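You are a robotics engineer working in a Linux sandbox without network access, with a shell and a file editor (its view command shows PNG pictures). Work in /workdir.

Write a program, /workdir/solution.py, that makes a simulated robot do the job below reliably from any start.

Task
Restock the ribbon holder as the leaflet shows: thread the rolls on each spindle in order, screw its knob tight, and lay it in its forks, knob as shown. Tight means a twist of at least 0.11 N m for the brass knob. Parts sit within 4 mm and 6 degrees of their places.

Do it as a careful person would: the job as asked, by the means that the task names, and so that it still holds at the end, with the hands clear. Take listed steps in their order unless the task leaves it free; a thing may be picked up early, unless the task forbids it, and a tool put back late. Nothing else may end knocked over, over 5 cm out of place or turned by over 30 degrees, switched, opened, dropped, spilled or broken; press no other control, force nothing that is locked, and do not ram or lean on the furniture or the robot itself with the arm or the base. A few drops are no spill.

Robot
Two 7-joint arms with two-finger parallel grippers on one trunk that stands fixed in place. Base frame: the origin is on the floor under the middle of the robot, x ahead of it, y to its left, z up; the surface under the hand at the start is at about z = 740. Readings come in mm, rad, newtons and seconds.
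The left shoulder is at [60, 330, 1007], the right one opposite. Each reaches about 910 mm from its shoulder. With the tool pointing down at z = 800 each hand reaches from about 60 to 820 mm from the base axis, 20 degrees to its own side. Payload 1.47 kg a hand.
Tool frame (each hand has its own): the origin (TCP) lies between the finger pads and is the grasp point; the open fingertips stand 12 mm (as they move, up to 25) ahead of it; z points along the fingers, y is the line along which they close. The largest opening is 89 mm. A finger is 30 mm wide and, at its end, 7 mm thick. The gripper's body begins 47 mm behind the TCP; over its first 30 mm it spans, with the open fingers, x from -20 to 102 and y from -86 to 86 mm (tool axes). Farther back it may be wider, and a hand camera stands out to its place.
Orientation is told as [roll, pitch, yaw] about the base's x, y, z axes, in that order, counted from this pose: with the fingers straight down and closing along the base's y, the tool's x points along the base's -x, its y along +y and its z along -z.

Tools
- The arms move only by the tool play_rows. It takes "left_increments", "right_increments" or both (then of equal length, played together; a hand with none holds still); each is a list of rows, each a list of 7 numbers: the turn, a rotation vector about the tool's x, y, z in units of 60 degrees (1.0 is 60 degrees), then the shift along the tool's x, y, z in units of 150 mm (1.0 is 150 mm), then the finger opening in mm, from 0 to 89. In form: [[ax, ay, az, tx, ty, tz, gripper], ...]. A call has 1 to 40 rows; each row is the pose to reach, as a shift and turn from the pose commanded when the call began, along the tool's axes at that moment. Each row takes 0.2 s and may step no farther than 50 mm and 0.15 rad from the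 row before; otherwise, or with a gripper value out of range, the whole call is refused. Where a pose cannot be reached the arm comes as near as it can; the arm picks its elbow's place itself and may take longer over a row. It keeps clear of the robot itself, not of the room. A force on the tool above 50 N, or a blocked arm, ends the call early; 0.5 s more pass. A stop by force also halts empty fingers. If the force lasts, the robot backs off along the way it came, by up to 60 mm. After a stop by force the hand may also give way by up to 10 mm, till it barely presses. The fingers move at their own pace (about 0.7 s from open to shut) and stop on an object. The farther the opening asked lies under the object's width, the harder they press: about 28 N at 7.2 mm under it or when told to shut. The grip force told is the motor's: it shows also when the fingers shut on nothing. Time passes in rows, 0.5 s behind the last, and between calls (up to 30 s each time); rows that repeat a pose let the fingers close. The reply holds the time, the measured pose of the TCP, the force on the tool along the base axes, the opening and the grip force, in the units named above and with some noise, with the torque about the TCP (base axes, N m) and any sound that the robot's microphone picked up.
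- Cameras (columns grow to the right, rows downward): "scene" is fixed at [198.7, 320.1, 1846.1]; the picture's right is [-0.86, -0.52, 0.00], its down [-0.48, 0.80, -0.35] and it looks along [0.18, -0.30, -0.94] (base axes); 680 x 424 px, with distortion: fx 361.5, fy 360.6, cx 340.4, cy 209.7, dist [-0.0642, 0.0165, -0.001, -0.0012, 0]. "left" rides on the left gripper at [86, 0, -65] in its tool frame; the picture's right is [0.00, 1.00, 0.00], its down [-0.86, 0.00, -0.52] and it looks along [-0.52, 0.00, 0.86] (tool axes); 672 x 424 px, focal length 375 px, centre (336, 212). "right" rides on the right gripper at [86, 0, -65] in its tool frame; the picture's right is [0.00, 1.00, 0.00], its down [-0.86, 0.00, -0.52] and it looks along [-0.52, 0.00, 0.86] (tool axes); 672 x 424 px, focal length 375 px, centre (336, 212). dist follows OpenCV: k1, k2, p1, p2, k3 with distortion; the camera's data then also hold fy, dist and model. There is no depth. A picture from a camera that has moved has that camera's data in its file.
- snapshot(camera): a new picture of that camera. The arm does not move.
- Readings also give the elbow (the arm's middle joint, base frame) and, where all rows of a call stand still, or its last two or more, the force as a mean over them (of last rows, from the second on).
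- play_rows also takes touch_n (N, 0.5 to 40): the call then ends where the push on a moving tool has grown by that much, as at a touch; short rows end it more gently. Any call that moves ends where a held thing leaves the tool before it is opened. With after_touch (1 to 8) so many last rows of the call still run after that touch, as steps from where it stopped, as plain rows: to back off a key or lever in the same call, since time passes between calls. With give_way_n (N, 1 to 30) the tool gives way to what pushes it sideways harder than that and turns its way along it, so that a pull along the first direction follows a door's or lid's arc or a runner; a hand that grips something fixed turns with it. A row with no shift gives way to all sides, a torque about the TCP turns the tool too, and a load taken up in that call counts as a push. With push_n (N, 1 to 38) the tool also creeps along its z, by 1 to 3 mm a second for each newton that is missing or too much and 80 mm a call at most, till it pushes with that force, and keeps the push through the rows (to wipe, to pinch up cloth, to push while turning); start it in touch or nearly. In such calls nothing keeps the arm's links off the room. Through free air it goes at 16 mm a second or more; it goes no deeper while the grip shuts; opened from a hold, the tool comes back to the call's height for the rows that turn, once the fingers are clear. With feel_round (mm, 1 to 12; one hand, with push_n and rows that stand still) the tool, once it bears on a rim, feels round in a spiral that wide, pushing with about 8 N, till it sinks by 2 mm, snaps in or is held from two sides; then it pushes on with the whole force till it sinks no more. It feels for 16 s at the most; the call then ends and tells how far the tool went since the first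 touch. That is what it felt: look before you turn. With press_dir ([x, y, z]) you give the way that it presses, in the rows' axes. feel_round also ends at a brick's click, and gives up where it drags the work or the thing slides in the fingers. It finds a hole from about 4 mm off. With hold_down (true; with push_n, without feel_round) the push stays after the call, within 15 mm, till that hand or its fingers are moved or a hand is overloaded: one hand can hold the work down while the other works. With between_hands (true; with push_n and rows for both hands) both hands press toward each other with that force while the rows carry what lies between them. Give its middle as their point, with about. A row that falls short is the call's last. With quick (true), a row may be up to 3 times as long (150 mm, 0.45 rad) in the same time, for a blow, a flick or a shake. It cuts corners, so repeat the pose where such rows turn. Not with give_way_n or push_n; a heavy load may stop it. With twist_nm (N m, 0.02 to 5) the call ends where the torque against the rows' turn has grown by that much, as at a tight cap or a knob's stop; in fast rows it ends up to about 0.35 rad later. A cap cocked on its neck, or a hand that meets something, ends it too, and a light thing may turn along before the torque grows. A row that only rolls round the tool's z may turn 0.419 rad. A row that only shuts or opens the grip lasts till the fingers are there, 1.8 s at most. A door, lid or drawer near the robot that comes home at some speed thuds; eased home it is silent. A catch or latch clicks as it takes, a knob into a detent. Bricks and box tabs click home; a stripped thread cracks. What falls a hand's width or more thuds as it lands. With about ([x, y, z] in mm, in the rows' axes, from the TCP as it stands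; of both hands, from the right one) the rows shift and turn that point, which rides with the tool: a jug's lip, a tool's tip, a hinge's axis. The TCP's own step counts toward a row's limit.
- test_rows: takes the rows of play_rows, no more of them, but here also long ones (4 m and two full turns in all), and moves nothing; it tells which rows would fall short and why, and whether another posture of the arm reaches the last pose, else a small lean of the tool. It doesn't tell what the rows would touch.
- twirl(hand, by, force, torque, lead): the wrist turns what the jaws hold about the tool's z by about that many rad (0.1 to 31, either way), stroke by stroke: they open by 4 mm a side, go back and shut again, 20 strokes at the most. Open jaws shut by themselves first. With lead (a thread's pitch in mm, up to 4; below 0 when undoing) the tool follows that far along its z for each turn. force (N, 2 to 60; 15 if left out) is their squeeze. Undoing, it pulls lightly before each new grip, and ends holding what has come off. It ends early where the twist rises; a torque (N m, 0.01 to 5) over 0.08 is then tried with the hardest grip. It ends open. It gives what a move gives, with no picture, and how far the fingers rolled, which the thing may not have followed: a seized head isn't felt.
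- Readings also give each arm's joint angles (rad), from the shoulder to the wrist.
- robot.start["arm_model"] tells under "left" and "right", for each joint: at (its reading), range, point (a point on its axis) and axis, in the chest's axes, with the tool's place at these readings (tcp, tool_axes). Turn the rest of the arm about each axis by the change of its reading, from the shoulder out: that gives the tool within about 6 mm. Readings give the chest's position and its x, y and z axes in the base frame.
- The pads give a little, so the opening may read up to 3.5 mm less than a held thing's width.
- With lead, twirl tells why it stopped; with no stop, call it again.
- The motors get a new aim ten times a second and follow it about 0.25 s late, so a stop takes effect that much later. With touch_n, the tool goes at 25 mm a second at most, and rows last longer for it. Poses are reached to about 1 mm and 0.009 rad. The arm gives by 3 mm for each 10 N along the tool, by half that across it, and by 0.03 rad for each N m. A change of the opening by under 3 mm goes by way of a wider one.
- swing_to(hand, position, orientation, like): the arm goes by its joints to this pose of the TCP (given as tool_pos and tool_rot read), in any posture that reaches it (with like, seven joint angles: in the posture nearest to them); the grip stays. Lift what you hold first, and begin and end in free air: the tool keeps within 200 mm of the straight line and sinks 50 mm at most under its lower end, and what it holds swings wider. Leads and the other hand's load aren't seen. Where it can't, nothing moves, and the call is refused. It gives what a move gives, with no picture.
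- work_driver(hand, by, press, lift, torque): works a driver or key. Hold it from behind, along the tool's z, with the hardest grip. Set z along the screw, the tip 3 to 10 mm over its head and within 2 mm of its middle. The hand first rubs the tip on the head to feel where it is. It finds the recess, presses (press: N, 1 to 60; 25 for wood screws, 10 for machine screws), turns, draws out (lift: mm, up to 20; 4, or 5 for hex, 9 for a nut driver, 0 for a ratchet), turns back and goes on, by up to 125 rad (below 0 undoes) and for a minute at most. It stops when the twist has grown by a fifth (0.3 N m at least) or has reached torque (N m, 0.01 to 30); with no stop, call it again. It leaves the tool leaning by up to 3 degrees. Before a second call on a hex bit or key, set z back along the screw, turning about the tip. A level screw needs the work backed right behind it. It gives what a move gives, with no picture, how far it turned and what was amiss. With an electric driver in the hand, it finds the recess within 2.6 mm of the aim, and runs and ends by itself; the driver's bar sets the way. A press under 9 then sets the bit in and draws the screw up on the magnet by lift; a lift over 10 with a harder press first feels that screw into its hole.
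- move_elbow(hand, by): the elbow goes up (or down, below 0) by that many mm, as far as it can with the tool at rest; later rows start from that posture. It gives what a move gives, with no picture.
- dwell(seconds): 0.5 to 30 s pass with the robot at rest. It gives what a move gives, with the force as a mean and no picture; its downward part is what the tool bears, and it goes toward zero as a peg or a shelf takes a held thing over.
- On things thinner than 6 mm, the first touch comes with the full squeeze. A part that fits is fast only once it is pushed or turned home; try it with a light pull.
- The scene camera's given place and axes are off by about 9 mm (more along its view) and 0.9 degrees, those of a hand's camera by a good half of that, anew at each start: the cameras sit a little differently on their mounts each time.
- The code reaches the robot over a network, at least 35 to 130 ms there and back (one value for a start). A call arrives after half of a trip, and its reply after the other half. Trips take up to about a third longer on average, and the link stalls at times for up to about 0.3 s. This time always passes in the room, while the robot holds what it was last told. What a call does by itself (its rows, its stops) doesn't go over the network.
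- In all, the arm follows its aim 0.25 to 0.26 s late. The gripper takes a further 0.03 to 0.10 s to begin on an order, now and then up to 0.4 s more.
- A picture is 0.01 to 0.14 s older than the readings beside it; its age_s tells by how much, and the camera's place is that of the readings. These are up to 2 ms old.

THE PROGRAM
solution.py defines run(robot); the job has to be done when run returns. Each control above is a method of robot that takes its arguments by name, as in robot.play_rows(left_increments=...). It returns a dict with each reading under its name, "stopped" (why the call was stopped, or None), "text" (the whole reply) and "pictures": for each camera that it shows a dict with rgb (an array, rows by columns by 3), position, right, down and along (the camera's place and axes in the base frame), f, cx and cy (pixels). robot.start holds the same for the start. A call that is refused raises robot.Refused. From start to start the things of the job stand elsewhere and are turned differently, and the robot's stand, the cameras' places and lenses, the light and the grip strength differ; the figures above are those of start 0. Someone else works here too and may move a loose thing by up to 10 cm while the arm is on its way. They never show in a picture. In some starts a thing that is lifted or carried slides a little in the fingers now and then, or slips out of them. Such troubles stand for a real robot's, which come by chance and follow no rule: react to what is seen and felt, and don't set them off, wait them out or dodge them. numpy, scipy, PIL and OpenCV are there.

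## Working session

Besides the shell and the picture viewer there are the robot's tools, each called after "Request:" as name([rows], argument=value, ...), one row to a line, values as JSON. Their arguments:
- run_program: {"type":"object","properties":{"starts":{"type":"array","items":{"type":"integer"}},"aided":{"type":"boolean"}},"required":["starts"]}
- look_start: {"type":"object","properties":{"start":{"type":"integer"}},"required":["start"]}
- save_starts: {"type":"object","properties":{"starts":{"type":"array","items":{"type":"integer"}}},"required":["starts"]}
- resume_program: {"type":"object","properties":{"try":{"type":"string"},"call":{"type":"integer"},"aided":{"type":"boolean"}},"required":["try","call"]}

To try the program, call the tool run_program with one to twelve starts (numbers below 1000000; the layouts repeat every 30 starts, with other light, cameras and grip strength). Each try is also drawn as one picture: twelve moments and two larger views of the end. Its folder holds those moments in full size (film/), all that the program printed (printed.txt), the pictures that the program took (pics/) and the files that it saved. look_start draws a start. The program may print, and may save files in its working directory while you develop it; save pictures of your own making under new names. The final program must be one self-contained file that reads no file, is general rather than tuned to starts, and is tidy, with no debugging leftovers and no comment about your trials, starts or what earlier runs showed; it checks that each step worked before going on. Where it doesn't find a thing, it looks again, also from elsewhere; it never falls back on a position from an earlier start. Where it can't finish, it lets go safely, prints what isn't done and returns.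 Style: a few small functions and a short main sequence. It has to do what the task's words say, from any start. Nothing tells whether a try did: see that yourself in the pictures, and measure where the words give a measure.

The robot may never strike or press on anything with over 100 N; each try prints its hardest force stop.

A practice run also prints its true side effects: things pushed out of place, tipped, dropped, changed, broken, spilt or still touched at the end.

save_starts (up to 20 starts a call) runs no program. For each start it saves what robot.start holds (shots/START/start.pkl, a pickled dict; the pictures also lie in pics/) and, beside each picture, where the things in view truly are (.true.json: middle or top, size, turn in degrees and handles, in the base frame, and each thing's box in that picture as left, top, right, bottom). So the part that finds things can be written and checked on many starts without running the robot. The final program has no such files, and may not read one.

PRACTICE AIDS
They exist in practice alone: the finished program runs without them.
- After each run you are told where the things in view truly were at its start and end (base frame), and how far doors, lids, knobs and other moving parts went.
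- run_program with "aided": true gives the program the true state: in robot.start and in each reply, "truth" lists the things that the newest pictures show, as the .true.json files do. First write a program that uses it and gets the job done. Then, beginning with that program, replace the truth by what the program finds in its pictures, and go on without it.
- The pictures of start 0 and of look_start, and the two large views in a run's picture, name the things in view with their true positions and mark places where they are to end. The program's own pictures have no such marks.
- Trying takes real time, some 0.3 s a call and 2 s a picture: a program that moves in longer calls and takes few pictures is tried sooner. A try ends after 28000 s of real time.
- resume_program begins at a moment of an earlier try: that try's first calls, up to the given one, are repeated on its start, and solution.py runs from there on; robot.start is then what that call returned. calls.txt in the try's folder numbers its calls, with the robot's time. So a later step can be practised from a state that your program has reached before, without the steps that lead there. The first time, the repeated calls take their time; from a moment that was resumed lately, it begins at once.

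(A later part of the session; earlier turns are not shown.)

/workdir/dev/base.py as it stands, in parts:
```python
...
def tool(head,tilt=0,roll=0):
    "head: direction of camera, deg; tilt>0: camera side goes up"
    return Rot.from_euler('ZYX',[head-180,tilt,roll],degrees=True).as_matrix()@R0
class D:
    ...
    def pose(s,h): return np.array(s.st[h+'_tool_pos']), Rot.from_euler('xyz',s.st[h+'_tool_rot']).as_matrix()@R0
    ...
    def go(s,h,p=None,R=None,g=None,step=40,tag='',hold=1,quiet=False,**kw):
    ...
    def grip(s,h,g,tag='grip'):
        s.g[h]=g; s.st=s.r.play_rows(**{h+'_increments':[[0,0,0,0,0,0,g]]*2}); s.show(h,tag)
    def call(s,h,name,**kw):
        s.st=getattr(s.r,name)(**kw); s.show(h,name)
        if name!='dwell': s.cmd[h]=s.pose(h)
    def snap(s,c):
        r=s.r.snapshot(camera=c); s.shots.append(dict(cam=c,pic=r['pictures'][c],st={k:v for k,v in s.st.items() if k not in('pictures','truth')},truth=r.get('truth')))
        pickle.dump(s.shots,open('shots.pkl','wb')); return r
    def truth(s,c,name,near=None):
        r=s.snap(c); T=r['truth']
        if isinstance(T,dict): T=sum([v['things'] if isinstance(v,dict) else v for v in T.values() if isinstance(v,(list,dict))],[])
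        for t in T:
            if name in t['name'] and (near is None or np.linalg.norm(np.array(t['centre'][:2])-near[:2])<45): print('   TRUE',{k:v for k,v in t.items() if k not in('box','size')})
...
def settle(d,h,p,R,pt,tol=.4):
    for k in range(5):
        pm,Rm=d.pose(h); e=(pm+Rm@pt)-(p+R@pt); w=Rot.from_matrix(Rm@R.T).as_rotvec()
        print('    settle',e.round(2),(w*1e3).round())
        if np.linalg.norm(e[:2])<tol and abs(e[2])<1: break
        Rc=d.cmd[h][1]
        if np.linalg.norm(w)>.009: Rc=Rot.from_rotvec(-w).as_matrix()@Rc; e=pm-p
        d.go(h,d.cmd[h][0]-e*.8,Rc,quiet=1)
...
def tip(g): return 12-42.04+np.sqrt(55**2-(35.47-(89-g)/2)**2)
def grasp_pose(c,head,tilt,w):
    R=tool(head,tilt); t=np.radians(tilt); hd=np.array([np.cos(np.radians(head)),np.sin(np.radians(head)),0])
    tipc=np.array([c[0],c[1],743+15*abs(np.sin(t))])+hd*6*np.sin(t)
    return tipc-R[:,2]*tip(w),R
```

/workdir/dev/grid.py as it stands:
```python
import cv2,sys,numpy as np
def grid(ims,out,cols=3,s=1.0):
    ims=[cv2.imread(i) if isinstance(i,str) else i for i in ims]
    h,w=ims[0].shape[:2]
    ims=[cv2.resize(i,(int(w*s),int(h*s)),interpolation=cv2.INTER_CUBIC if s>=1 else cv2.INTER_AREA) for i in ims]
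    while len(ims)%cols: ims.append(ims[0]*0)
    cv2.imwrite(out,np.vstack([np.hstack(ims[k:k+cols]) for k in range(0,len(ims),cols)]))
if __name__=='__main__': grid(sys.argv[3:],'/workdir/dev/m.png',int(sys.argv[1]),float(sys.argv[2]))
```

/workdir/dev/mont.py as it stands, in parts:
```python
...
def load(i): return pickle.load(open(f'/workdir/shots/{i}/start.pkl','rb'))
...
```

```bash
cd /workdir && cat runs/012_start3/printed.txt | cut -c1-250; echo ------; cat runs/011_start3/printed.txt | cut -c1-220 | tail -60; cat runs/011_start3/calls.txt | sed -n '100,134p'
```

```text
 t 235.2 l [664.6, 421.5, 769.3] err [ 0.7  0.5 -0.5] [ 6. -2. -2.] F [-1.0, 0.6, -0.9] gap 69.4 0.0
    > stops so far: 3, the hardest at 68 N
grip t 237.0 l [664.1, 421.0, 769.4]  F [-0.3, -0.9, -0.8] gap 0.0 15.4
    > stops so far: 3, the hardest at 68 N
hover t 243.3 l [562.4, 19.8, 959.2] err [-1.   0.6 -2.2] [3. 2. 1.] F [0.1, -0.7, 0.0] gap 0.0 15.3
    > stops so far: 3, the hardest at 68 N
thread t 245.7 l [562.9, 19.4, 924.1] err [-0.5  0.2 -2.3] [3. 2. 3.] F [0.3, 0.0, -0.8] gap 0.0 15.6
    > stops so far: 3, the hardest at 68 N
grip t 247.3 l [562.9, 19.4, 924.3]  F [-0.5, 0.8, -0.6] gap 66.4 0.1
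    > stops so far: 3, the hardest at 68 N
 t 255.0 l [587.8, 481.2, 781.2] err [-0.2  1.2 -1.3] [ 3. -4. -3.] F [-0.1, -0.8, -0.1] gap 50.2 0.2
    > stops so far: 3, the hardest at 68 N
grip t 256.2 l [587.9, 481.1, 781.3]  F [-0.5, -0.2, 0.3] gap 31.6 20.3
    > stops so far: 3, the hardest at 68 N
hover t 262.6 l [570.2, 17.1, 970.6] err [ 0.1  2.1 -0.7] [-1.  3. -3.] F [-0.7, -0.7, -1.3] gap 31.6 20.0
    > stops so far: 3, the hardest at 68 N
    settle [ 0.03  2.11 -0.7 ] [-1.  3. -3.]
    settle [ 0.83  0.21 -1.  ] [-1.  3. -3.]
    settle [-0.47  0.01  0.  ] [-1.  3. -3.]
   TRUE {'name': 'brass knob', 'centre': [570.0, 15.0, 947.0], 'yaw': -47.0, 'tilt': 0, 'foot_top_z': [930.0, 963.0]}
on t 267.3 l [568.6, 13.2, 957.6] err [-0.8  0.1 -2.1] [-1.  3. -3.] F [-1.0, 0.4, -1.1] gap 31.6 20.0
    > stops so far: 3, the hardest at 68 N
   TRUE {'name': 'brass knob', 'centre': [569.0, 13.0, 933.0], 'yaw': -47.0, 'tilt': 0, 'foot_top_z': [916.0, 950.0]}
twirl t 287.4 l [568.8, 14.2, 953.0]  F [-0.2, 0.3, 0.7] gap 0.0 16.5
    > heard: thud
    > stops so far: 3, the hardest at 68 N
    > fingers rolled: 2.793
    > strokes: 2
    > stopped: the grip shut on nothing
   TRUE {'name': 'brass knob', 'centre': [567.0, 8.0, 760.0], 'yaw': 123.0, 'tilt': 0, 'foot_top_z': [744.0, 777.0]}
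twirl t 289.6 l [568.8, 14.2, 953.0]  F [0.0, 0.7, 1.1] gap 0.0 16.6
    > stops so far: 3, the hardest at 68 N
    > fingers rolled: 0.0
    > strokes: 0
    > stopped: the jaws are shut, and hold nothing
   TRUE {'name': 'brass knob', 'centre': [567.0, 8.0, 760.0], 'yaw': 123.0, 'tilt': 0, 'foot_top_z': [744.0, 777.0]}
twirl t 291.8 l [568.8, 14.2, 953.0]  F [0.1, -0.3, -0.4] gap 0.0 16.1
    > stops so far: 3, the hardest at 68 N
    > fingers rolled: 0.0
    > strokes: 0
    > stopped: the jaws are shut, and hold nothing
   TRUE {'name': 'brass knob', 'centre': [567.0, 8.0, 760.0], 'yaw': 123.0, 'tilt': 0, 'foot_top_z': [744.0, 777.0]}
real 67.96305394172668
------
grip t 98.9 l [570.5, 14.9, 897.2]  F [0.0, -1.0, -0.1] gap 65.6 0.1
    > heard: thud
-- (492, 336) 35
 t 106.6 l [482.8, 336.0, 770.4] err [0.1 0.  0.5] [-4.  2.  1.] F [0.6, 0.7, 0.4] gap 69.6 0.0
grip t 108.3 l [482.7, 336.1, 770.3]  F [0.0, 0.4, 0.9] gap 51.4 19.6
hover t 114.0 l [562.1, 19.6, 963.2] err [-0.3  0.   0.9] [2. 1. 3.] F [-0.8, -0.6, 0.3] gap 51.4 20.0
thread t 119.7 l [561.8, 18.7, 842.5] err [-0.6 -0.9  0.2] [2. 1. 3.] F [0.2, 1.1, 0.5] gap 51.4 19.7
grip t 120.9 l [561.8, 18.7, 842.6]  F [1.3, 0.4, 0.4] gap 66.0 0.1
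-- (598, 321) 35
 t 128.6 l [589.1, 320.1, 769.2] err [ 0.4 -0.9 -0.7] [-2. -1.  2.] F [-0.5, 1.0, 0.1] gap 70.2 0.1
grip t 130.3 l [588.9, 320.1, 769.1]  F [0.2, 0.2, 0.5] gap 52.1 20.5
hover t 136.0 l [562.5, 17.7, 960.2] err [ 0.4 -0.9 -0.9] [-1.  0. -1.] F [0.3, -0.5, -0.8] gap 52.1 19.8
thread t 141.7 l [562.6, 18.0, 840.3] err [ 0.5 -0.6 -0.8] [-1.  0. -1.] F [-1.4, 0.6, -0.4] gap 52.1 19.7
grip t 142.9 l [562.6, 18.0, 840.4]  F [-0.2, 0.4, 0.3] gap 65.6 0.1
-- (480, 245) 20
 t 150.1 l [475.3, 244.0, 768.7] err [ 0.9 -1.  -0.4] [-2. -2.  3.] F [-0.9, -0.6, -0.5] gap 69.4 0.0
grip t 151.5 l [475.4, 244.0, 768.7]  F [-0.8, 0.1, 2.3] gap 52.0 19.8
hover t 158.2 l [565.7, 15.2, 960.4] err [-0.2 -1.  -0.3] [-2.  1.  1.] F [-0.1, 0.0, -0.9] gap 52.0 20.4
thread t 161.9 l [566.5, 15.8, 891.0] err [ 0.6 -0.4  0.3] [-2.  1.  1.] F [-0.2, -0.2, 0.1] gap 52.0 20.1
grip t 163.1 l [566.6, 15.8, 891.0]  F [-0.3, 0.3, 0.0] gap 65.8 0.1
-- (701, 338) 30
 t 170.8 l [692.3, 337.0, 770.3] err [-0.6 -1.   0.5] [-2. -1. -3.] F [-0.4, 0.3, -0.1] gap 69.9 0.0
grip t 172.4 l [692.2, 337.0, 770.2]  F [0.1, -0.1, -0.1] gap 0.0 12.2
hover t 178.1 l [560.7, 16.4, 963.1] err [-1.6 -1.9  0.9] [ 1.  1. -3.] F [-0.8, 0.1, -0.9] gap 0.0 12.4
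thread t 179.7 l [562.4, 17.6, 951.9] err [ 0.1 -0.7 64.7] [-4. -4. -1.] F [0.0, 0.3, 0.9] gap 0.0 12.0
    > stopped in row 5 (left hand): the force on the tool changed by as much as was asked; the commanded pose now li
grip t 181.3 l [561.3, 17.6, 951.2]  F [0.4, 0.4, -0.1] gap 65.7 0.1
-- (649, 224) 10
 t 188.0 l [645.3, 225.4, 767.6] err [-0.9  1.4  0.1] [7. 5. 3.] F [0.5, 0.7, -0.3] gap 69.6 0.1
grip t 189.4 l [645.3, 225.5, 767.9]  F [0.7, -0.3, 0.2] gap 51.9 19.8
hover t 194.5 l [566.6, 18.3, 960.5] err [-1.4  0.3  0.6] [8. 5. 1.] F [1.0, 0.0, -0.4] gap 51.9 19.4
thread t 197.7 l [567.6, 18.4, 905.0] err [-0.4  0.4  0.1] [8. 5. 1.] F [-0.1, 0.6, -1.2] gap 51.9 20.1
grip t 198.9 l [567.0, 19.4, 905.0]  F [0.2, -0.2, 0.3] gap 65.7 0.1
-- (735, 439) 30
 t 207.2 l [724.5, 439.7, 770.1] err [-2.4  0.7  0.3] [4. 2. 2.] F [-0.5, 0.2, 0.0] gap 69.3 0.0
grip t 208.9 l [724.5, 439.7, 770.2]  F [-0.2, -0.1, 0.4] gap 51.5 19.7
hover t 215.2 l [561.7, 20.8, 962.5] err [-0.1 -0.1  0.3] [0. 4. 5.] F [-0.6, -0.2, -0.7] gap 51.5 20.3
thread t 217.8 l [561.8, 20.6, 921.5] err [ 0.  -0.3 -0.7] [0. 4. 5.] F [-0.2, -0.5, -0.2] gap 51.5 19.5
grip t 219.0 l [561.8, 20.6, 921.5]  F [-0.3, -0.6, -0.5] gap 65.9 0.0
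   TRUE {'name': 'narrow ribbon roll', 'centre': [571.0, 15.0, 782.0], 'yaw': -86.0, 'tilt': 0, 'foot_top_z': [772.0, 791.0]}
   TRUE {'name': 'narrow ribbon roll', 'centre': [571.0, 15.0, 801.0], 'yaw': -116.0, 'tilt': 0, 'foot_top_z': [791.0, 811.0]}
   TRUE {'name': 'narrow ribbon roll', 'centre': [571.0, 13.0, 821.0], 'yaw': 70.0, 'tilt': 0, 'foot_top_z': [811.0, 831.0]}
   TRUE {'name': 'narrow ribbon roll', 'centre': [570.0, 14.0, 840.0], 'yaw': -133.0, 'tilt': 0, 'foot_top_z': [831.0, 850.0]}
   TRUE {'name': 'narrow ribbon roll', 'centre': [569.0, 15.0, 860.0], 'yaw': -112.0, 'tilt': 0, 'foot_top_z': [850.0, 870.0]}
   TRUE {'name': 'narrow ribbon roll', 'centre': [570.0, 14.0, 880.0], 'yaw': -114.0, 'tilt': 0, 'foot_top_z': [870.0, 889.0]}
   TRUE {'name': 'silver spindle', 'centre': [570.0, 15.0, 835.0], 'yaw': -91.0, 'tilt': 0, 'foot_top_z': [744.0, 927.0]}
 t 226.9 l [587.8, 481.5, 783.8] err [-0.2  1.5  1.3] [4. 5. 0.] F [-0.4, -0.2, 0.9] gap 49.8 0.1
grip t 228.3 l [587.7, 481.5, 783.9]  F [0.1, 0.0, -0.1] gap 31.4 19.9
hover t 234.6 l [570.1, 17.3, 974.1] err [-0.6  1.1 -0.8] [1. 5. 2.] F [0.4, 0.3, -1.6] gap 31.4 19.7
on t 236.3 l [571.8, 17.0, 971.0] err [ 1.1  0.8 10.1] [2. 7. 2.] F [-1.1, 0.7, 0.9] gap 31.4 20.2
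    > stopped in row 5 (left hand): the force on the tool changed by as much as was asked; the commanded pose now li
   TRUE {'name': 'narrow ribbon roll', 'centre': [571.0, 15.0, 782.0], 'yaw': -86.0, 'tilt': 0, 'foot_top_z': [772.0, 792.0]}
   TRUE {'name': 'narrow ribbon roll', 'centre': [571.0, 15.0, 801.0], 'yaw': -116.0, 'tilt': 0, 'foot_top_z': [791.0, 811.0]}
   TRUE {'name': 'narrow ribbon roll', 'centre': [571.0, 13.0, 821.0], 'yaw': 70.0, 'tilt': 0, 'foot_top_z': [811.0, 831.0]}
   TRUE {'name': 'narrow ribbon roll', 'centre': [570.0, 14.0, 840.0], 'yaw': -133.0, 'tilt': 0, 'foot_top_z': [831.0, 850.0]}
   TRUE {'name': 'narrow ribbon roll', 'centre': [569.0, 15.0, 860.0], 'yaw': -112.0, 'tilt': 0, 'foot_top_z': [850.0, 870.0]}
   TRUE {'name': 'narrow ribbon roll', 'centre': [570.0, 14.0, 880.0], 'yaw': -114.0, 'tilt': 0, 'foot_top_z': [870.0, 889.0]}
   TRUE {'name': 'silver spindle', 'centre': [570.0, 15.0, 835.0], 'yaw': -91.0, 'tilt': 0, 'foot_top_z': [744.0, 927.0]}
   TRUE {'name': 'brass knob', 'centre': [572.0, 17.0, 943.0], 'yaw': -47.0, 'tilt': 0, 'foot_top_z': [927.0, 960.0]}
real 160.20920324325562
100 178.1 s play_rows
101 179.7 s play_rows
102 181.3 s play_rows
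103 182.4 s play_rows
104 184.4 s play_rows
105 186.4 s play_rows
106 188.0 s play_rows
107 189.4 s play_rows
108 191.4 s play_rows
109 193.5 s play_rows
110 194.5 s play_rows
111 197.7 s play_rows
112 198.9 s play_rows
113 200.4 s play_rows
114 203.6 s play_rows
115 205.6 s play_rows
116 207.2 s play_rows
117 208.9 s play_rows
118 210.9 s play_rows
119 214.2 s play_rows
120 215.2 s play_rows
121 217.8 s play_rows
122 219.0 s play_rows
123 220.3 s play_rows
124 220.4 s snapshot
125 223.6 s play_rows
126 225.3 s play_rows
127 226.9 s play_rows
128 228.3 s play_rows
129 230.3 s play_rows
130 233.7 s play_rows
131 234.6 s play_rows
132 234.7 s snapshot
133 236.3 s play_rows
134 236.4 s snapshot
```

View /workdir/runs/012_start3/film.png

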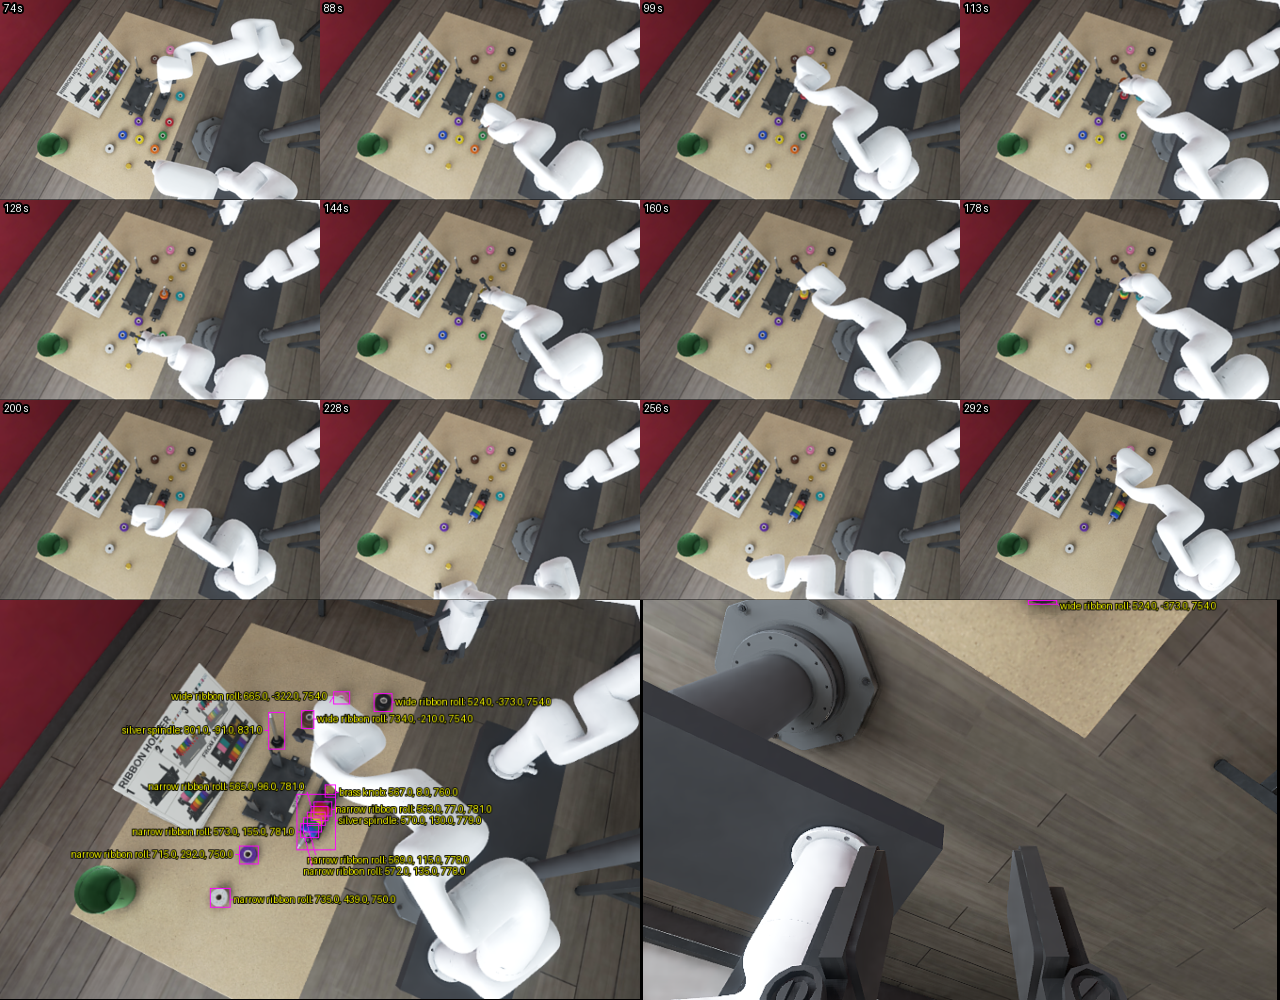

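```bash
cd /workdir && python3 -c "
import json
for s in (11,13):
    seen={}
    for c in ('scene','left','right'):
        for t in json.load(open(f'shots/{s}/pics/000_{c}.true.json'))['things']:
            seen[(t['name'],tuple(t.get('centre',t.get('top',[0]))))]=t
    print(s)
    for k,t in seen.items(): print('  ',{a:b for a,b in t.items() if a not in('box',)})
"
```

```text
11
   {'name': 'silver spindle', 'centre': [663.0, -147.0, 831.0], 'size': [40.0, 46.0, 183.0], 'yaw': 62.0, 'tilt': 0, 'foot_top_z': [740.0, 923.0]}
   {'name': 'narrow ribbon roll', 'centre': [600.0, 326.0, 750.0], 'size': [52.0, 52.0, 20.0], 'yaw': 11.0, 'tilt': 0, 'foot_top_z': [740.0, 760.0]}
   {'name': 'narrow ribbon roll', 'centre': [497.0, 244.0, 750.0], 'size': [52.0, 52.0, 20.0], 'yaw': -54.0, 'tilt': 0, 'foot_top_z': [740.0, 760.0]}
   {'name': 'narrow ribbon roll', 'centre': [483.0, 453.0, 750.0], 'size': [52.0, 52.0, 20.0], 'yaw': -167.0, 'tilt': 0, 'foot_top_z': [740.0, 760.0]}
   {'name': 'narrow ribbon roll', 'centre': [594.0, 233.0, 750.0], 'size': [52.0, 52.0, 20.0], 'yaw': 105.0, 'tilt': 0, 'foot_top_z': [740.0, 760.0]}
   {'name': 'narrow ribbon roll', 'centre': [805.0, 204.0, 750.0], 'size': [52.0, 52.0, 20.0], 'yaw': -88.0, 'tilt': 0, 'foot_top_z': [740.0, 760.0]}
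   {'name': 'narrow ribbon roll', 'centre': [418.0, 81.0, 750.0], 'size': [52.0, 52.0, 20.0], 'yaw': -26.0, 'tilt': 0, 'foot_top_z': [740.0, 760.0]}
   {'name': 'narrow ribbon roll', 'centre': [686.0, 239.0, 750.0], 'size': [52.0, 52.0, 20.0], 'yaw': -2.0, 'tilt': 0, 'foot_top_z': [740.0, 760.0]}
   {'name': 'silver spindle', 'centre': [520.0, -35.0, 835.0], 'size': [40.0, 46.0, 183.0], 'yaw': -90.0, 'tilt': 0, 'foot_top_z': [744.0, 927.0]}
   {'name': 'wide ribbon roll', 'centre': [568.0, -278.0, 754.0], 'size': [58.0, 58.0, 28.0], 'yaw': -89.0, 'tilt': 0, 'foot_top_z': [740.0, 768.0]}
   {'name': 'wide ribbon roll', 'centre': [450.0, -141.0, 754.0], 'size': [58.0, 58.0, 28.0], 'yaw': -94.0, 'tilt': 0, 'foot_top_z': [740.0, 768.0]}
   {'name': 'wide ribbon roll', 'centre': [516.0, -368.0, 754.0], 'size': [58.0, 58.0, 28.0], 'yaw': -22.0, 'tilt': 0, 'foot_top_z': [740.0, 768.0]}
   {'name': 'wide ribbon roll', 'centre': [423.0, -47.0, 754.0], 'size': [58.0, 58.0, 28.0], 'yaw': 22.0, 'tilt': 0, 'foot_top_z': [740.0, 768.0]}
   {'name': 'wide ribbon roll', 'centre': [575.0, -156.0, 754.0], 'size': [58.0, 58.0, 28.0], 'yaw': -83.0, 'tilt': 0, 'foot_top_z': [740.0, 768.0]}
   {'name': 'brass knob', 'centre': [580.0, -53.0, 756.0], 'size': [32.0, 32.0, 33.0], 'yaw': -66.0, 'tilt': 0, 'foot_top_z': [740.0, 773.0]}
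   {'name': 'brass knob', 'centre': [384.0, -136.0, 756.0], 'size': [32.0, 32.0, 33.0], 'yaw': -100.0, 'tilt': 0, 'foot_top_z': [740.0, 773.0]}
13
   {'name': 'silver spindle', 'centre': [484.0, 178.0, 831.0], 'size': [40.0, 46.0, 183.0], 'yaw': 168.0, 'tilt': 0, 'foot_top_z': [740.0, 923.0]}
   {'name': 'narrow ribbon roll', 'centre': [583.0, 483.0, 750.0], 'size': [52.0, 52.0, 20.0], 'yaw': 142.0, 'tilt': 0, 'foot_top_z': [740.0, 760.0]}
   {'name': 'narrow ribbon roll', 'centre': [710.0, 400.0, 750.0], 'size': [52.0, 52.0, 20.0], 'yaw': -95.0, 'tilt': 0, 'foot_top_z': [740.0, 760.0]}
   {'name': 'narrow ribbon roll', 'centre': [717.0, 240.0, 750.0], 'size': [52.0, 52.0, 20.0], 'yaw': 178.0, 'tilt': 0, 'foot_top_z': [740.0, 760.0]}
   {'name': 'narrow ribbon roll', 'centre': [510.0, 370.0, 750.0], 'size': [52.0, 52.0, 20.0], 'yaw': -31.0, 'tilt': 0, 'foot_top_z': [740.0, 760.0]}
   {'name': 'narrow ribbon roll', 'centre': [687.0, 312.0, 750.0], 'size': [52.0, 52.0, 20.0], 'yaw': 0.0, 'tilt': 0, 'foot_top_z': [740.0, 760.0]}
   {'name': 'narrow ribbon roll', 'centre': [578.0, 243.0, 750.0], 'size': [52.0, 52.0, 20.0], 'yaw': -165.0, 'tilt': 0, 'foot_top_z': [740.0, 760.0]}
   {'name': 'narrow ribbon roll', 'centre': [471.0, 90.0, 750.0], 'size': [52.0, 52.0, 20.0], 'yaw': 52.0, 'tilt': 0, 'foot_top_z': [740.0, 760.0]}
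   {'name': 'silver spindle', 'centre': [570.0, 15.0, 835.0], 'size': [40.0, 46.0, 183.0], 'yaw': -90.0, 'tilt': 0, 'foot_top_z': [744.0, 927.0]}
   {'name': 'wide ribbon roll', 'centre': [708.0, -172.0, 754.0], 'size': [58.0, 58.0, 28.0], 'yaw': 43.0, 'tilt': 0, 'foot_top_z': [740.0, 768.0]}
   {'name': 'wide ribbon roll', 'centre': [483.0, -162.0, 754.0], 'size': [58.0, 58.0, 28.0], 'yaw': 4.0, 'tilt': 0, 'foot_top_z': [740.0, 768.0]}
   {'name': 'wide ribbon roll', 'centre': [726.0, -278.0, 754.0], 'size': [58.0, 58.0, 28.0], 'yaw': -95.0, 'tilt': 0, 'foot_top_z': [740.0, 768.0]}
   {'name': 'wide ribbon roll', 'centre': [591.0, -295.0, 754.0], 'size': [58.0, 58.0, 28.0], 'yaw': 36.0, 'tilt': 0, 'foot_top_z': [740.0, 768.0]}
   {'name': 'wide ribbon roll', 'centre': [583.0, -112.0, 754.0], 'size': [58.0, 58.0, 28.0], 'yaw': 22.0, 'tilt': 0, 'foot_top_z': [740.0, 768.0]}
   {'name': 'brass knob', 'centre': [792.0, 299.0, 756.0], 'size': [32.0, 32.0, 33.0], 'yaw': -143.0, 'tilt': 0, 'foot_top_z': [740.0, 773.0]}
   {'name': 'brass knob', 'centre': [477.0, -67.0, 756.0], 'size': [32.0, 32.0, 33.0], 'yaw': 24.0, 'tilt': 0, 'foot_top_z': [740.0, 773.0]}
```

```bash
cd /workdir && python3 dev/grid.py 2 1.0 shots/11/pics/000_scene.png shots/13/pics/000_scene.png; cat dev/t7.py
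```

```text
def run(robot):
    d=D(robot); t0=time.time(); h='right'
    d.grip(h,40); d.go(h,d.pose(h)[0]+120*Z,quiet=1); d.truth(h,'spindle',np.array([570,15])); d.go(h,[400,-350,1100],quiet=1)
    h='left'; S=np.array([570.3,14.6,927])
    for c,head,tilt,depth in [((475,154),-30,0,45),((492,336),0,35,105),((598,321),0,35,105),((480,245),0,20,55),((701,338),0,30,60),((649,224),0,10,40),((735,439),0,30,25)]:
        print('--',c,tilt)
        p,R=grasp_pose(c,head,tilt,52)
        d.go(h,[p[0],p[1],1000],R,g=70,quiet=1); d.go(h,p+30*Z,quiet=1); d.go(h,p,step=10); d.grip(h,0)
        pm,Rm=d.pose(h); pt=Rm.T@([*c,750]-pm)
        d.go(h,[p[0],p[1],980],quiet=1)
        R=tool(-32,tilt); d.go(h,S+40*Z-R@pt,R,quiet=1); d.go(h,S+15*Z-R@pt,R,tag='hover')
        if tilt in(0,35): d.snap(h)
        d.go(h,S-depth*Z-R@pt,R,step=5,touch_n=4,tag='thread')
        d.grip(h,66); d.go(h,S+50*Z-R@pt,quiet=1)
    d.truth(h,'',S)
    c=(588,480); R=tool(0,0); p=np.array([*c,758+tip(32)])
    d.go(h,[p[0],p[1],1000],R,g=50,quiet=1); d.go(h,p+30*Z,quiet=1); d.go(h,p,step=10); d.grip(h,0)
    pm,Rm=d.pose(h); pt=Rm.T@([*c,740]-pm)
    d.go(h,[p[0],p[1],1000],quiet=1)
    R=tool(-32,0); d.go(h,S+20*Z-R@pt,R,quiet=1); d.go(h,S+4*Z-R@pt,R,tag='hover'); d.snap(h)
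    d.go(h,S-10*Z-R@pt,R,step=1.5,touch_n=3,tag='on'); d.truth(h,'',S)
    print('real',time.time()-t0)
```

View /workdir/dev/m.png

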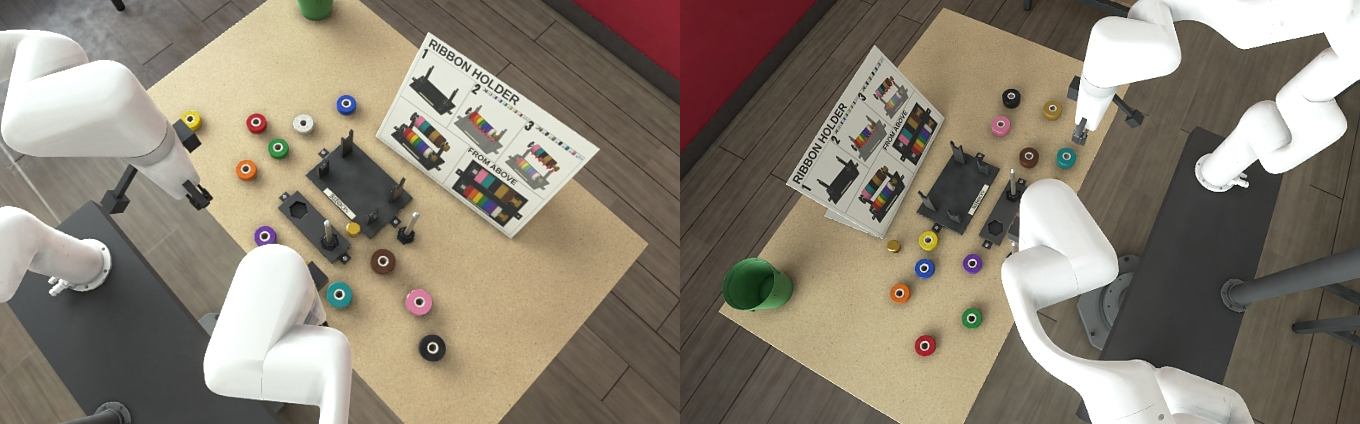

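```bash
cd /workdir && cat > dev/t9.py <<'EOF'
def tru(d,h,name,near,r=110):
    T=d.snap(h)['truth']
    if isinstance(T,dict): T=sum([v['things'] if isinstance(v,dict) else v for v in T.values() if isinstance(v,(list,dict))],[])
    T=[t for t in T if name in t['name'] and np.linalg.norm(np.array(t['centre'][:2])-near[:2])<r]
    T.sort(key=lambda t:np.linalg.norm(np.array(t['centre'][:2])-near[:2]))
    return T
def run(robot):
    d=D(robot); t0=time.time()
    d.go('left',[350,420,1100],quiet=1)
    h='right'; S=np.array([570,15,927])
    d.go(h,[420,-250,1050],tool(90,0),quiet=1)
    for c,head,tilt,depth in [((708,-172),10,30,90),((726,-278),10,30,85),((591,-295),10,30,60),((583,-112),0,10,30),((483,-162),0,0,20)]:
        p,R=grasp_pose(c,head,tilt,58)
        d.go(h,[p[0],p[1],1000],R,g=76,quiet=1)
        c=tru(d,h,'wide',np.array(c))[0]['centre'][:2]; p,R=grasp_pose(c,head,tilt,58)
        d.go(h,p+40*Z,quiet=1); d.go(h,p,step=10,quiet=1); d.grip(h,0)
        pm,Rm=d.pose(h); pt=Rm.T@([*c,754]-pm); pt[1]=0
        d.go(h,[p[0],p[1],1000],quiet=1)
        R=tool(35,tilt); d.go(h,S+40*Z-R@pt,R,quiet=1); d.go(h,S+19*Z-R@pt,R,quiet=1)
        d.go(h,S-depth*Z-R@pt,R,step=5,touch_n=4,tag='thread')
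        d.grip(h,72); d.go(h,S+60*Z-R@pt,quiet=1)
    c=(477,-67); R=tool(0,0); p=np.array([*c,758+tip(32)])
    d.go(h,[p[0],p[1],1000],R,g=50,quiet=1); c=tru(d,h,'knob',np.array(c))[0]['centre'][:2]; p=np.array([*c,758+tip(32)]); d.go(h,p+30*Z,quiet=1); d.go(h,p,step=10); d.grip(h,0)
    pm,Rm=d.pose(h); pt=Rm.T@([*c,740]-pm); pt[1]=0
    d.go(h,[p[0],p[1],1000],quiet=1)
    R=tool(35,0); d.go(h,S+20*Z-R@pt,R,quiet=1); d.go(h,S+3*Z-R@pt,R,tag='hover'); settle(d,h,S+3*Z-R@pt,R,pt,.6); d.truth(h,'',S)
    d.go(h,d.cmd[h][0]-13*Z,step=1.5,touch_n=3,tag='on'); d.truth(h,'knob',S)
    for k in range(2):
        d.call(h,'twirl',hand=h,by=25,lead=1.0,torque=.16); d.truth(h,'knob',S)
    print('real',time.time()-t0)
EOF
cat dev/base.py dev/t9.py > solution.py
```

```text
(no output)
```

Request:
run_program(starts=[13], aided=true)

```text
start 13: the program ran to its end; ended at 241 s after 73 calls; force stops 0; side effects: none; picture: runs/013_start13/film.png
truly, at the start (base frame, mm): silver spindle middle [484.0, 178.0, 831.0], turned 168.0 degrees; narrow ribbon roll middle [583.0, 483.0, 750.0], turned 142.0 degrees; narrow ribbon roll middle [710.0, 400.0, 750.0], turned -95.0 degrees; narrow ribbon roll middle [717.0, 240.0, 750.0], turned 178.0 degrees; narrow ribbon roll middle [510.0, 370.0, 750.0], turned -31.0 degrees; narrow ribbon roll middle [687.0, 312.0, 750.0], turned 0.0 degrees; narrow ribbon roll middle [578.0, 243.0, 750.0], turned -165.0 degrees; narrow ribbon roll middle [471.0, 90.0, 750.0], turned 52.0 degrees; silver spindle middle [570.0, 15.0, 835.0], turned -90.0 degrees; wide ribbon roll middle [708.0, -172.0, 754.0], turned 43.0 degrees; wide ribbon roll middle [483.0, -162.0, 754.0], turned 4.0 degrees; wide ribbon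 roll middle [726.0, -278.0, 754.0], turned -95.0 degrees; wide ribbon roll middle [591.0, -295.0, 754.0], turned 36.0 degrees; wide ribbon roll middle [583.0, -112.0, 754.0], turned 22.0 degrees; brass knob middle [792.0, 299.0, 756.0], turned -143.0 degrees; brass knob middle [477.0, -67.0, 756.0], turned 24.0 degrees
truly, at the end (base frame, mm): silver spindle middle [484.0, 178.0, 831.0], turned 168.0 degrees; narrow ribbon roll middle [583.0, 483.0, 750.0], turned 142.0 degrees; narrow ribbon roll middle [710.0, 400.0, 750.0], turned -95.0 degrees; narrow ribbon roll middle [717.0, 240.0, 750.0], turned 178.0 degrees; narrow ribbon roll middle [510.0, 370.0, 750.0], turned -31.0 degrees; narrow ribbon roll middle [687.0, 312.0, 750.0], turned 0.0 degrees; narrow ribbon roll middle [578.0, 243.0, 750.0], turned -165.0 degrees; narrow ribbon roll middle [471.0, 90.0, 750.0], turned 52.0 degrees; silver spindle middle [570.0, 15.0, 835.0], turned -93.0 degrees; wide ribbon roll middle [571.0, 15.0, 786.0], turned 65.0 degrees; wide ribbon roll middle [569.0, 15.0, 897.0], turned 37.0 degrees; wide ribbon roll middle [569.0, 15.0, 814.0], turned -74.0 degrees; wide ribbon roll middle [570.0, 15.0, 841.0], turned 46.0 degrees; wide ribbon roll middle [569.0, 15.0, 869.0], turned 54.0 degrees; brass knob middle [792.0, 299.0, 756.0], turned -143.0 degrees; brass knob middle [570.0, 15.0, 933.0], turned -101.0 degrees
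.7, -0.3, -0.1] gap 57.5 27.8
thread t 81.6 r [565.6, 13.0, 913.7] err [-1.2  0.3  1.7] [-2.  6. -7.] F [0.1, -0.4, -0.5] gap 57.5 27.3
grip t 82.8 r [565.6, 12.9, 913.8]  F [0.3, -0.5, -0.3] gap 71.7 0.0
grip t 90.8 r [480.9, -162.3, 766.2]  F [-0.1, -0.2, 0.2] gap 57.7 27.9
thread t 97.8 r [567.5, 13.8, 920.8] err [-0.7  0.   1.6] [-7.  6. -9.] F [-0.1, -0.4, -1.2] gap 57.7 27.1
grip t 99.0 r [567.5, 13.8, 920.8]  F [0.0, 0.1, 0.3] gap 71.8 0.1
 t 105.5 r [476.5, -67.4, 784.0] err [-0.5 -0.4  1.5] [-2.  5. -4.] F [-0.2, 0.2, 0.0] gap 49.9 0.1
grip t 106.9 r [476.6, -67.4, 784.2]  F [0.2, -0.6, -0.3] gap 32.0 27.8
hover t 111.5 r [568.7, 15.4, 973.5] err [-0.8  0.8 -0.7] [-2.  2. -5.] F [-0.5, -0.3, 0.1] gap 32.0 27.6
    settle [-0.9   0.68 -0.7 ] [-2.  2. -5.]
    settle [0.4  0.18 0.7 ] [-2.  2. -5.]
   TRUE {'name': 'silver spindle', 'centre': [570.0, 15.0, 835.0], 'yaw': -90.0, 'tilt': 0, 'foot_top_z': [744.0, 927.0]}
   TRUE {'name': 'wide ribbon roll', 'centre': [572.0, 15.0, 786.0], 'yaw': 68.0, 'tilt': 0, 'foot_top_z': [772.0, 800.0]}
   TRUE {'name': 'wide ribbon roll', 'centre': [569.0, 15.0, 897.0], 'yaw': 41.0, 'tilt': 0, 'foot_top_z': [883.0, 911.0]}
   TRUE {'name': 'wide ribbon roll', 'centre': [570.0, 15.0, 814.0], 'yaw': -71.0, 'tilt': 0, 'foot_top_z': [800.0, 828.0]}
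   TRUE {'name': 'wide ribbon roll', 'centre': [570.0, 15.0, 841.0], 'yaw': 49.0, 'tilt': 0, 'foot_top_z': [828.0, 855.0]}
   TRUE {'name': 'wide ribbon roll', 'centre': [569.0, 15.0, 869.0], 'yaw': 57.0, 'tilt': 0, 'foot_top_z': [855.0, 883.0]}
   TRUE {'name': 'brass knob', 'centre': [570.0, 15.0, 947.0], 'yaw': 59.0, 'tilt': 0, 'foot_top_z': [931.0, 964.0]}
on t 114.7 r [569.5, 14.5, 967.7] err [-0.7  0.4  5.9] [-2.  2. -5.] F [0.0, 0.0, 0.9] gap 32.0 27.6
    > stopped in row 8 (right hand): the force on the tool changed by as much as was asked; the commanded pose now l
   TRUE {'name': 'brass knob', 'centre': [570.0, 15.0, 940.0], 'yaw': 59.0, 'tilt': 0, 'foot_top_z': [924.0, 957.0]}
twirl t 178.9 r [571.6, 14.6, 965.5]  F [-0.1, 0.2, -0.1] gap 47.9 0.1
    > fingers rolled: 18.675
    > strokes: 7
   TRUE {'name': 'brass knob', 'centre': [570.0, 15.0, 936.0], 'yaw': 68.0, 'tilt': 0, 'foot_top_z': [920.0, 953.0]}
twirl t 240.9 r [571.3, 14.7, 963.9]  F [-0.4, -0.2, 0.2] gap 47.7 0.0
    > fingers rolled: 15.533
    > strokes: 6
   TRUE {'name': 'brass knob', 'centre': [570.0, 15.0, 933.0], 'yaw': -101.0, 'tilt': 0, 'foot_top_z': [917.0, 950.0]}
real 345.16435623168945
```

```bash
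cd /workdir && cat runs/013_start13/printed.txt | cut -c1-400 | head -30; python3 -c "
import pickle
S=pickle.load(open('runs/013_start13/shots.pkl','rb'))
for s in S[-3:]: print(s['st']['text']); print('---')
"; tail -12 runs/013_start13/calls.txt; ls runs/013_start13/pics
```

```text
grip t 13.9 r [700.5, -173.2, 768.4]  F [-0.1, -0.1, -0.7] gap 57.8 27.7
thread t 24.0 r [565.0, 10.7, 860.5] err [1.2 0.1 9.1] [ 3. -4.  4.] F [0.1, 0.0, -0.9] gap 57.8 28.0
    > stopped in row 22 (right hand): the force on the tool changed by as much as was asked; the commanded pose now 
grip t 25.3 r [564.5, 10.4, 861.0]  F [-0.7, 1.0, 0.3] gap 72.1 0.0
grip t 34.4 r [715.7, -280.2, 771.9]  F [0.7, -0.4, 0.0] gap 57.9 27.8
thread t 44.8 r [560.7, 8.5, 861.5] err [-0.6 -0.4  1.6] [-5.  4. -4.] F [0.2, 0.6, 0.2] gap 57.9 28.0
grip t 45.9 r [560.8, 8.4, 861.6]  F [-0.3, 0.1, 0.9] gap 71.6 0.0
grip t 54.9 r [579.8, -295.6, 770.8]  F [0.2, -0.4, 0.1] gap 58.1 28.0
thread t 64.2 r [558.7, 9.2, 884.9] err [-2.1  0.6  1.2] [-3.  2. -2.] F [0.8, 0.4, -0.6] gap 58.1 27.4
grip t 65.4 r [558.7, 9.2, 884.9]  F [0.1, -0.1, -0.6] gap 72.0 0.0
grip t 74.2 r [579.1, -111.1, 769.0]  F [-0.7, -0.3, -0.1] gap 57.5 27.8
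thread t 81.6 r [565.6, 13.0, 913.7] err [-1.2  0.3  1.7] [-2.  6. -7.] F [0.1, -0.4, -0.5] gap 57.5 27.3
grip t 82.8 r [565.6, 12.9, 913.8]  F [0.3, -0.5, -0.3] gap 71.7 0.0
grip t 90.8 r [480.9, -162.3, 766.2]  F [-0.1, -0.2, 0.2] gap 57.7 27.9
thread t 97.8 r [567.5, 13.8, 920.8] err [-0.7  0.   1.6] [-7.  6. -9.] F [-0.1, -0.4, -1.2] gap 57.7 27.1
grip t 99.0 r [567.5, 13.8, 920.8]  F [0.0, 0.1, 0.3] gap 71.8 0.1
 t 105.5 r [476.5, -67.4, 784.0] err [-0.5 -0.4  1.5] [-2.  5. -4.] F [-0.2, 0.2, 0.0] gap 49.9 0.1
grip t 106.9 r [476.6, -67.4, 784.2]  F [0.2, -0.6, -0.3] gap 32.0 27.8
hover t 111.5 r [568.7, 15.4, 973.5] err [-0.8  0.8 -0.7] [-2.  2. -5.] F [-0.5, -0.3, 0.1] gap 32.0 27.6
    settle [-0.9   0.68 -0.7 ] [-2.  2. -5.]
    settle [0.4  0.18 0.7 ] [-2.  2. -5.]
   TRUE {'name': 'silver spindle', 'centre': [570.0, 15.0, 835.0], 'yaw': -90.0, 'tilt': 0, 'foot_top_z': [744.0, 927.0]}
   TRUE {'name': 'wide ribbon roll', 'centre': [572.0, 15.0, 786.0], 'yaw': 68.0, 'tilt': 0, 'foot_top_z': [772.0, 800.0]}
   TRUE {'name': 'wide ribbon roll', 'centre': [569.0, 15.0, 897.0], 'yaw': 41.0, 'tilt': 0, 'foot_top_z': [883.0, 911.0]}
   TRUE {'name': 'wide ribbon roll', 'centre': [570.0, 15.0, 814.0], 'yaw': -71.0, 'tilt': 0, 'foot_top_z': [800.0, 828.0]}
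   TRUE {'name': 'wide ribbon roll', 'centre': [570.0, 15.0, 841.0], 'yaw': 49.0, 'tilt': 0, 'foot_top_z': [828.0, 855.0]}
   TRUE {'name': 'wide ribbon roll', 'centre': [569.0, 15.0, 869.0], 'yaw': 57.0, 'tilt': 0, 'foot_top_z': [855.0, 883.0]}
   TRUE {'name': 'brass knob', 'centre': [570.0, 15.0, 947.0], 'yaw': 59.0, 'tilt': 0, 'foot_top_z': [931.0, 964.0]}
on t 114.7 r [569.5, 14.5, 967.7] err [-0.7  0.4  5.9] [-2.  2. -5.] F [0.0, 0.0, 0.9] gap 32.0 27.6
    > stopped in row 8 (right hand): the force on the tool changed by as much as was asked; the commanded pose now l
t: 114.7
left_tool_pos: [349.9, 419.6, 1101.5]
left_tool_rot: [0.0, -0.002, 0.0]
left_force: [-0.3, -1.2, 0.7]
left_wrist_torque: [0.04, 0.0, -0.03]
left_finger_gap: 89.0
left_finger_force: 0.1
left_joint angles: [1.126, -1.061, -0.723, 2.115, -0.653, 1.883, -2.651]
left_elbow: [-10.2, 558.9, 1182.8]
right_tool_pos: [569.5, 14.5, 967.7]
right_tool_rot: [0.0, -0.003, -2.536]
right_force: [0.0, 0.0, 0.9]
right_wrist_torque: [-0.02, -0.02, 0.0]
right_finger_gap: 32.0
right_finger_force: 27.6
right_joint angles: [0.705, 0.517, -0.154, 1.342, 0.079, 1.292, -0.056]
right_elbow: [210.9, -211.2, 1235.3]
right joints allow a turn about the tool's z of: [3.316, -3.142]
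chest position: [0.1, -0.2, 1007.1]
chest axes: [[1.0, 0.0, 0.0], [0.0, 1.0, 0.0], [0.0, 0.0, 1.0]]
stopped in row 8 (right hand): the force on the tool changed by as much as was asked; the commanded pose now lies on the row's line, as far along as the tool got
---
t: 178.9
left_tool_pos: [349.8, 419.6, 1101.5]
left_tool_rot: [0.0, -0.002, 0.0]
left_force: [-0.2, -0.3, -0.3]
left_mean force: [0.26, 0.01, 0.13]
left_wrist_torque: [0.04, -0.01, -0.01]
left_finger_gap: 89.0
left_finger_force: 0.2
left_joint angles: [1.126, -1.061, -0.723, 2.115, -0.651, 1.881, -2.651]
left_elbow: [-12.0, 557.1, 1185.6]
right_tool_pos: [571.6, 14.6, 965.5]
right_tool_rot: [0.007, 0.008, 0.777]
right_force: [-0.1, 0.2, -0.1]
right_mean force: [0.03, 0.11, -0.15]
right_wrist_torque: [-0.02, 0.0, -0.01]
right_finger_gap: 47.9
right_finger_force: 0.1
right_joint angles: [0.815, 0.546, -0.316, 1.323, 0.173, 1.311, 2.861]
right_elbow: [206.7, -198.6, 1232.7]
chest position: [0.1, -0.2, 1007.1]
chest axes: [[1.0, 0.0, 0.0], [0.0, 1.0, 0.0], [0.0, 0.0, 1.0]]
fingers rolled: 18.675
strokes: 7
---
t: 240.9
left_tool_pos: [349.9, 419.6, 1101.5]
left_tool_rot: [0.0, -0.002, 0.0]
left_force: [0.4, -0.4, 0.3]
left_mean force: [-0.01, 0.17, 0.0]
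left_wrist_torque: [0.01, -0.02, 0.0]
left_finger_gap: 89.0
left_finger_force: 0.1
left_joint angles: [1.124, -1.059, -0.723, 2.115, -0.651, 1.881, -2.653]
left_elbow: [-10.5, 556.5, 1184.1]
right_tool_pos: [571.3, 14.7, 963.9]
right_tool_rot: [0.01, 0.011, 0.948]
right_force: [-0.4, -0.2, 0.2]
right_mean force: [-0.09, 0.03, 0.22]
right_wrist_torque: [0.0, 0.0, 0.02]
right_finger_gap: 47.7
right_finger_force: 0.0
right_joint angles: [0.752, 0.539, -0.227, 1.325, 0.126, 1.304, 2.716]
right_elbow: [211.4, -206.4, 1233.9]
chest position: [0.1, -0.2, 1007.1]
chest axes: [[1.0, 0.0, 0.0], [0.0, 1.0, 0.0], [0.0, 0.0, 1.0]]
fingers rolled: 15.533
strokes: 6
---
62 106.9 s play_rows
63 108.8 s play_rows
64 110.6 s play_rows
65 111.5 s play_rows
66 112.5 s play_rows
67 112.5 s snapshot
68 114.7 s play_rows
69 114.7 s snapshot
70 178.9 s twirl
71 179.0 s snapshot
72 240.9 s twirl
73 241.0 s snapshot
000_left.json
000_left.png
000_right.json
000_right.png
000_scene.json
000_scene.png
005_right.json
005_right.png
020_right.json
020_right.png
034_right.json
034_right.png
047_right.json
047_right.png
061_right.json
061_right.png
075_right.json
075_right.png
085_right.json
085_right.png
087_right.json
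087_right.png
090_right.json
090_right.png
093_right.json
093_right.png
```

```bash
cd /workdir && cat > dev/t10.py <<'EOF'
def run(robot):
    d=D(robot); t0=time.time()
    h='right'; S=np.array([570,15,927])
    d.call(h,'twirl',hand=h,by=25,lead=1.25,torque=.16); print(d.st['text'].split('chest axes')[1]); d.truth(h,'knob',S)
    d.g[h]=48
    d.go(h,d.cmd[h][0]+80*Z,quiet=1)
    d.go(h,[480,-50,1050],tool(100,0),quiet=1)
    d.go(h,[480,-50,1050],tool(25,0),quiet=1)
    R=tool(25,80); G=np.array([570,15,841.5]); a=R[:,2]
    d.go(h,G-a*110+60*Z,R,g=76,tag='pre'); d.go(h,G-a*70,tag='pre2'); print(d.st['text']); d.snap(h)
    d.go(h,G-a*2,step=10,touch_n=5,tag='in'); d.call(h,'dwell',seconds=1); print(d.st['right_mean force']); d.grip(h,0)
    pm,Rm=d.pose(h); pt=Rm.T@(G-pm); ax=Rm.T@Z
    d.go(h,d.cmd[h][0]+30*Z,step=4,tag='lift'); d.truth(h,'',S)
    d.go(h,d.cmd[h][0]+130*Z,tag='lift'); d.call(h,'dwell',seconds=2); print(d.st['right_mean force'],d.st['right_wrist_torque'])
    F=np.array([760,70,836.5])
    R2=Rot.from_euler('y',-25,degrees=True).as_matrix()@tool(-90,-10)
    d.go(h,F+[-80,0,170],R2,tag='turn'); d.go(h,F+45*Z-R2@pt,tag='over'); d.call(h,'dwell',seconds=2); print(d.st['right_mean force'],d.st['right_wrist_torque'])
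    d.go('left',[560,260,950],tool(-45,35),tag='look'); d.truth('left','',None); d.snap(h)
    print('real',time.time()-t0)
EOF
cat dev/base.py dev/t10.py > solution.py
```

```text
(no output)
```

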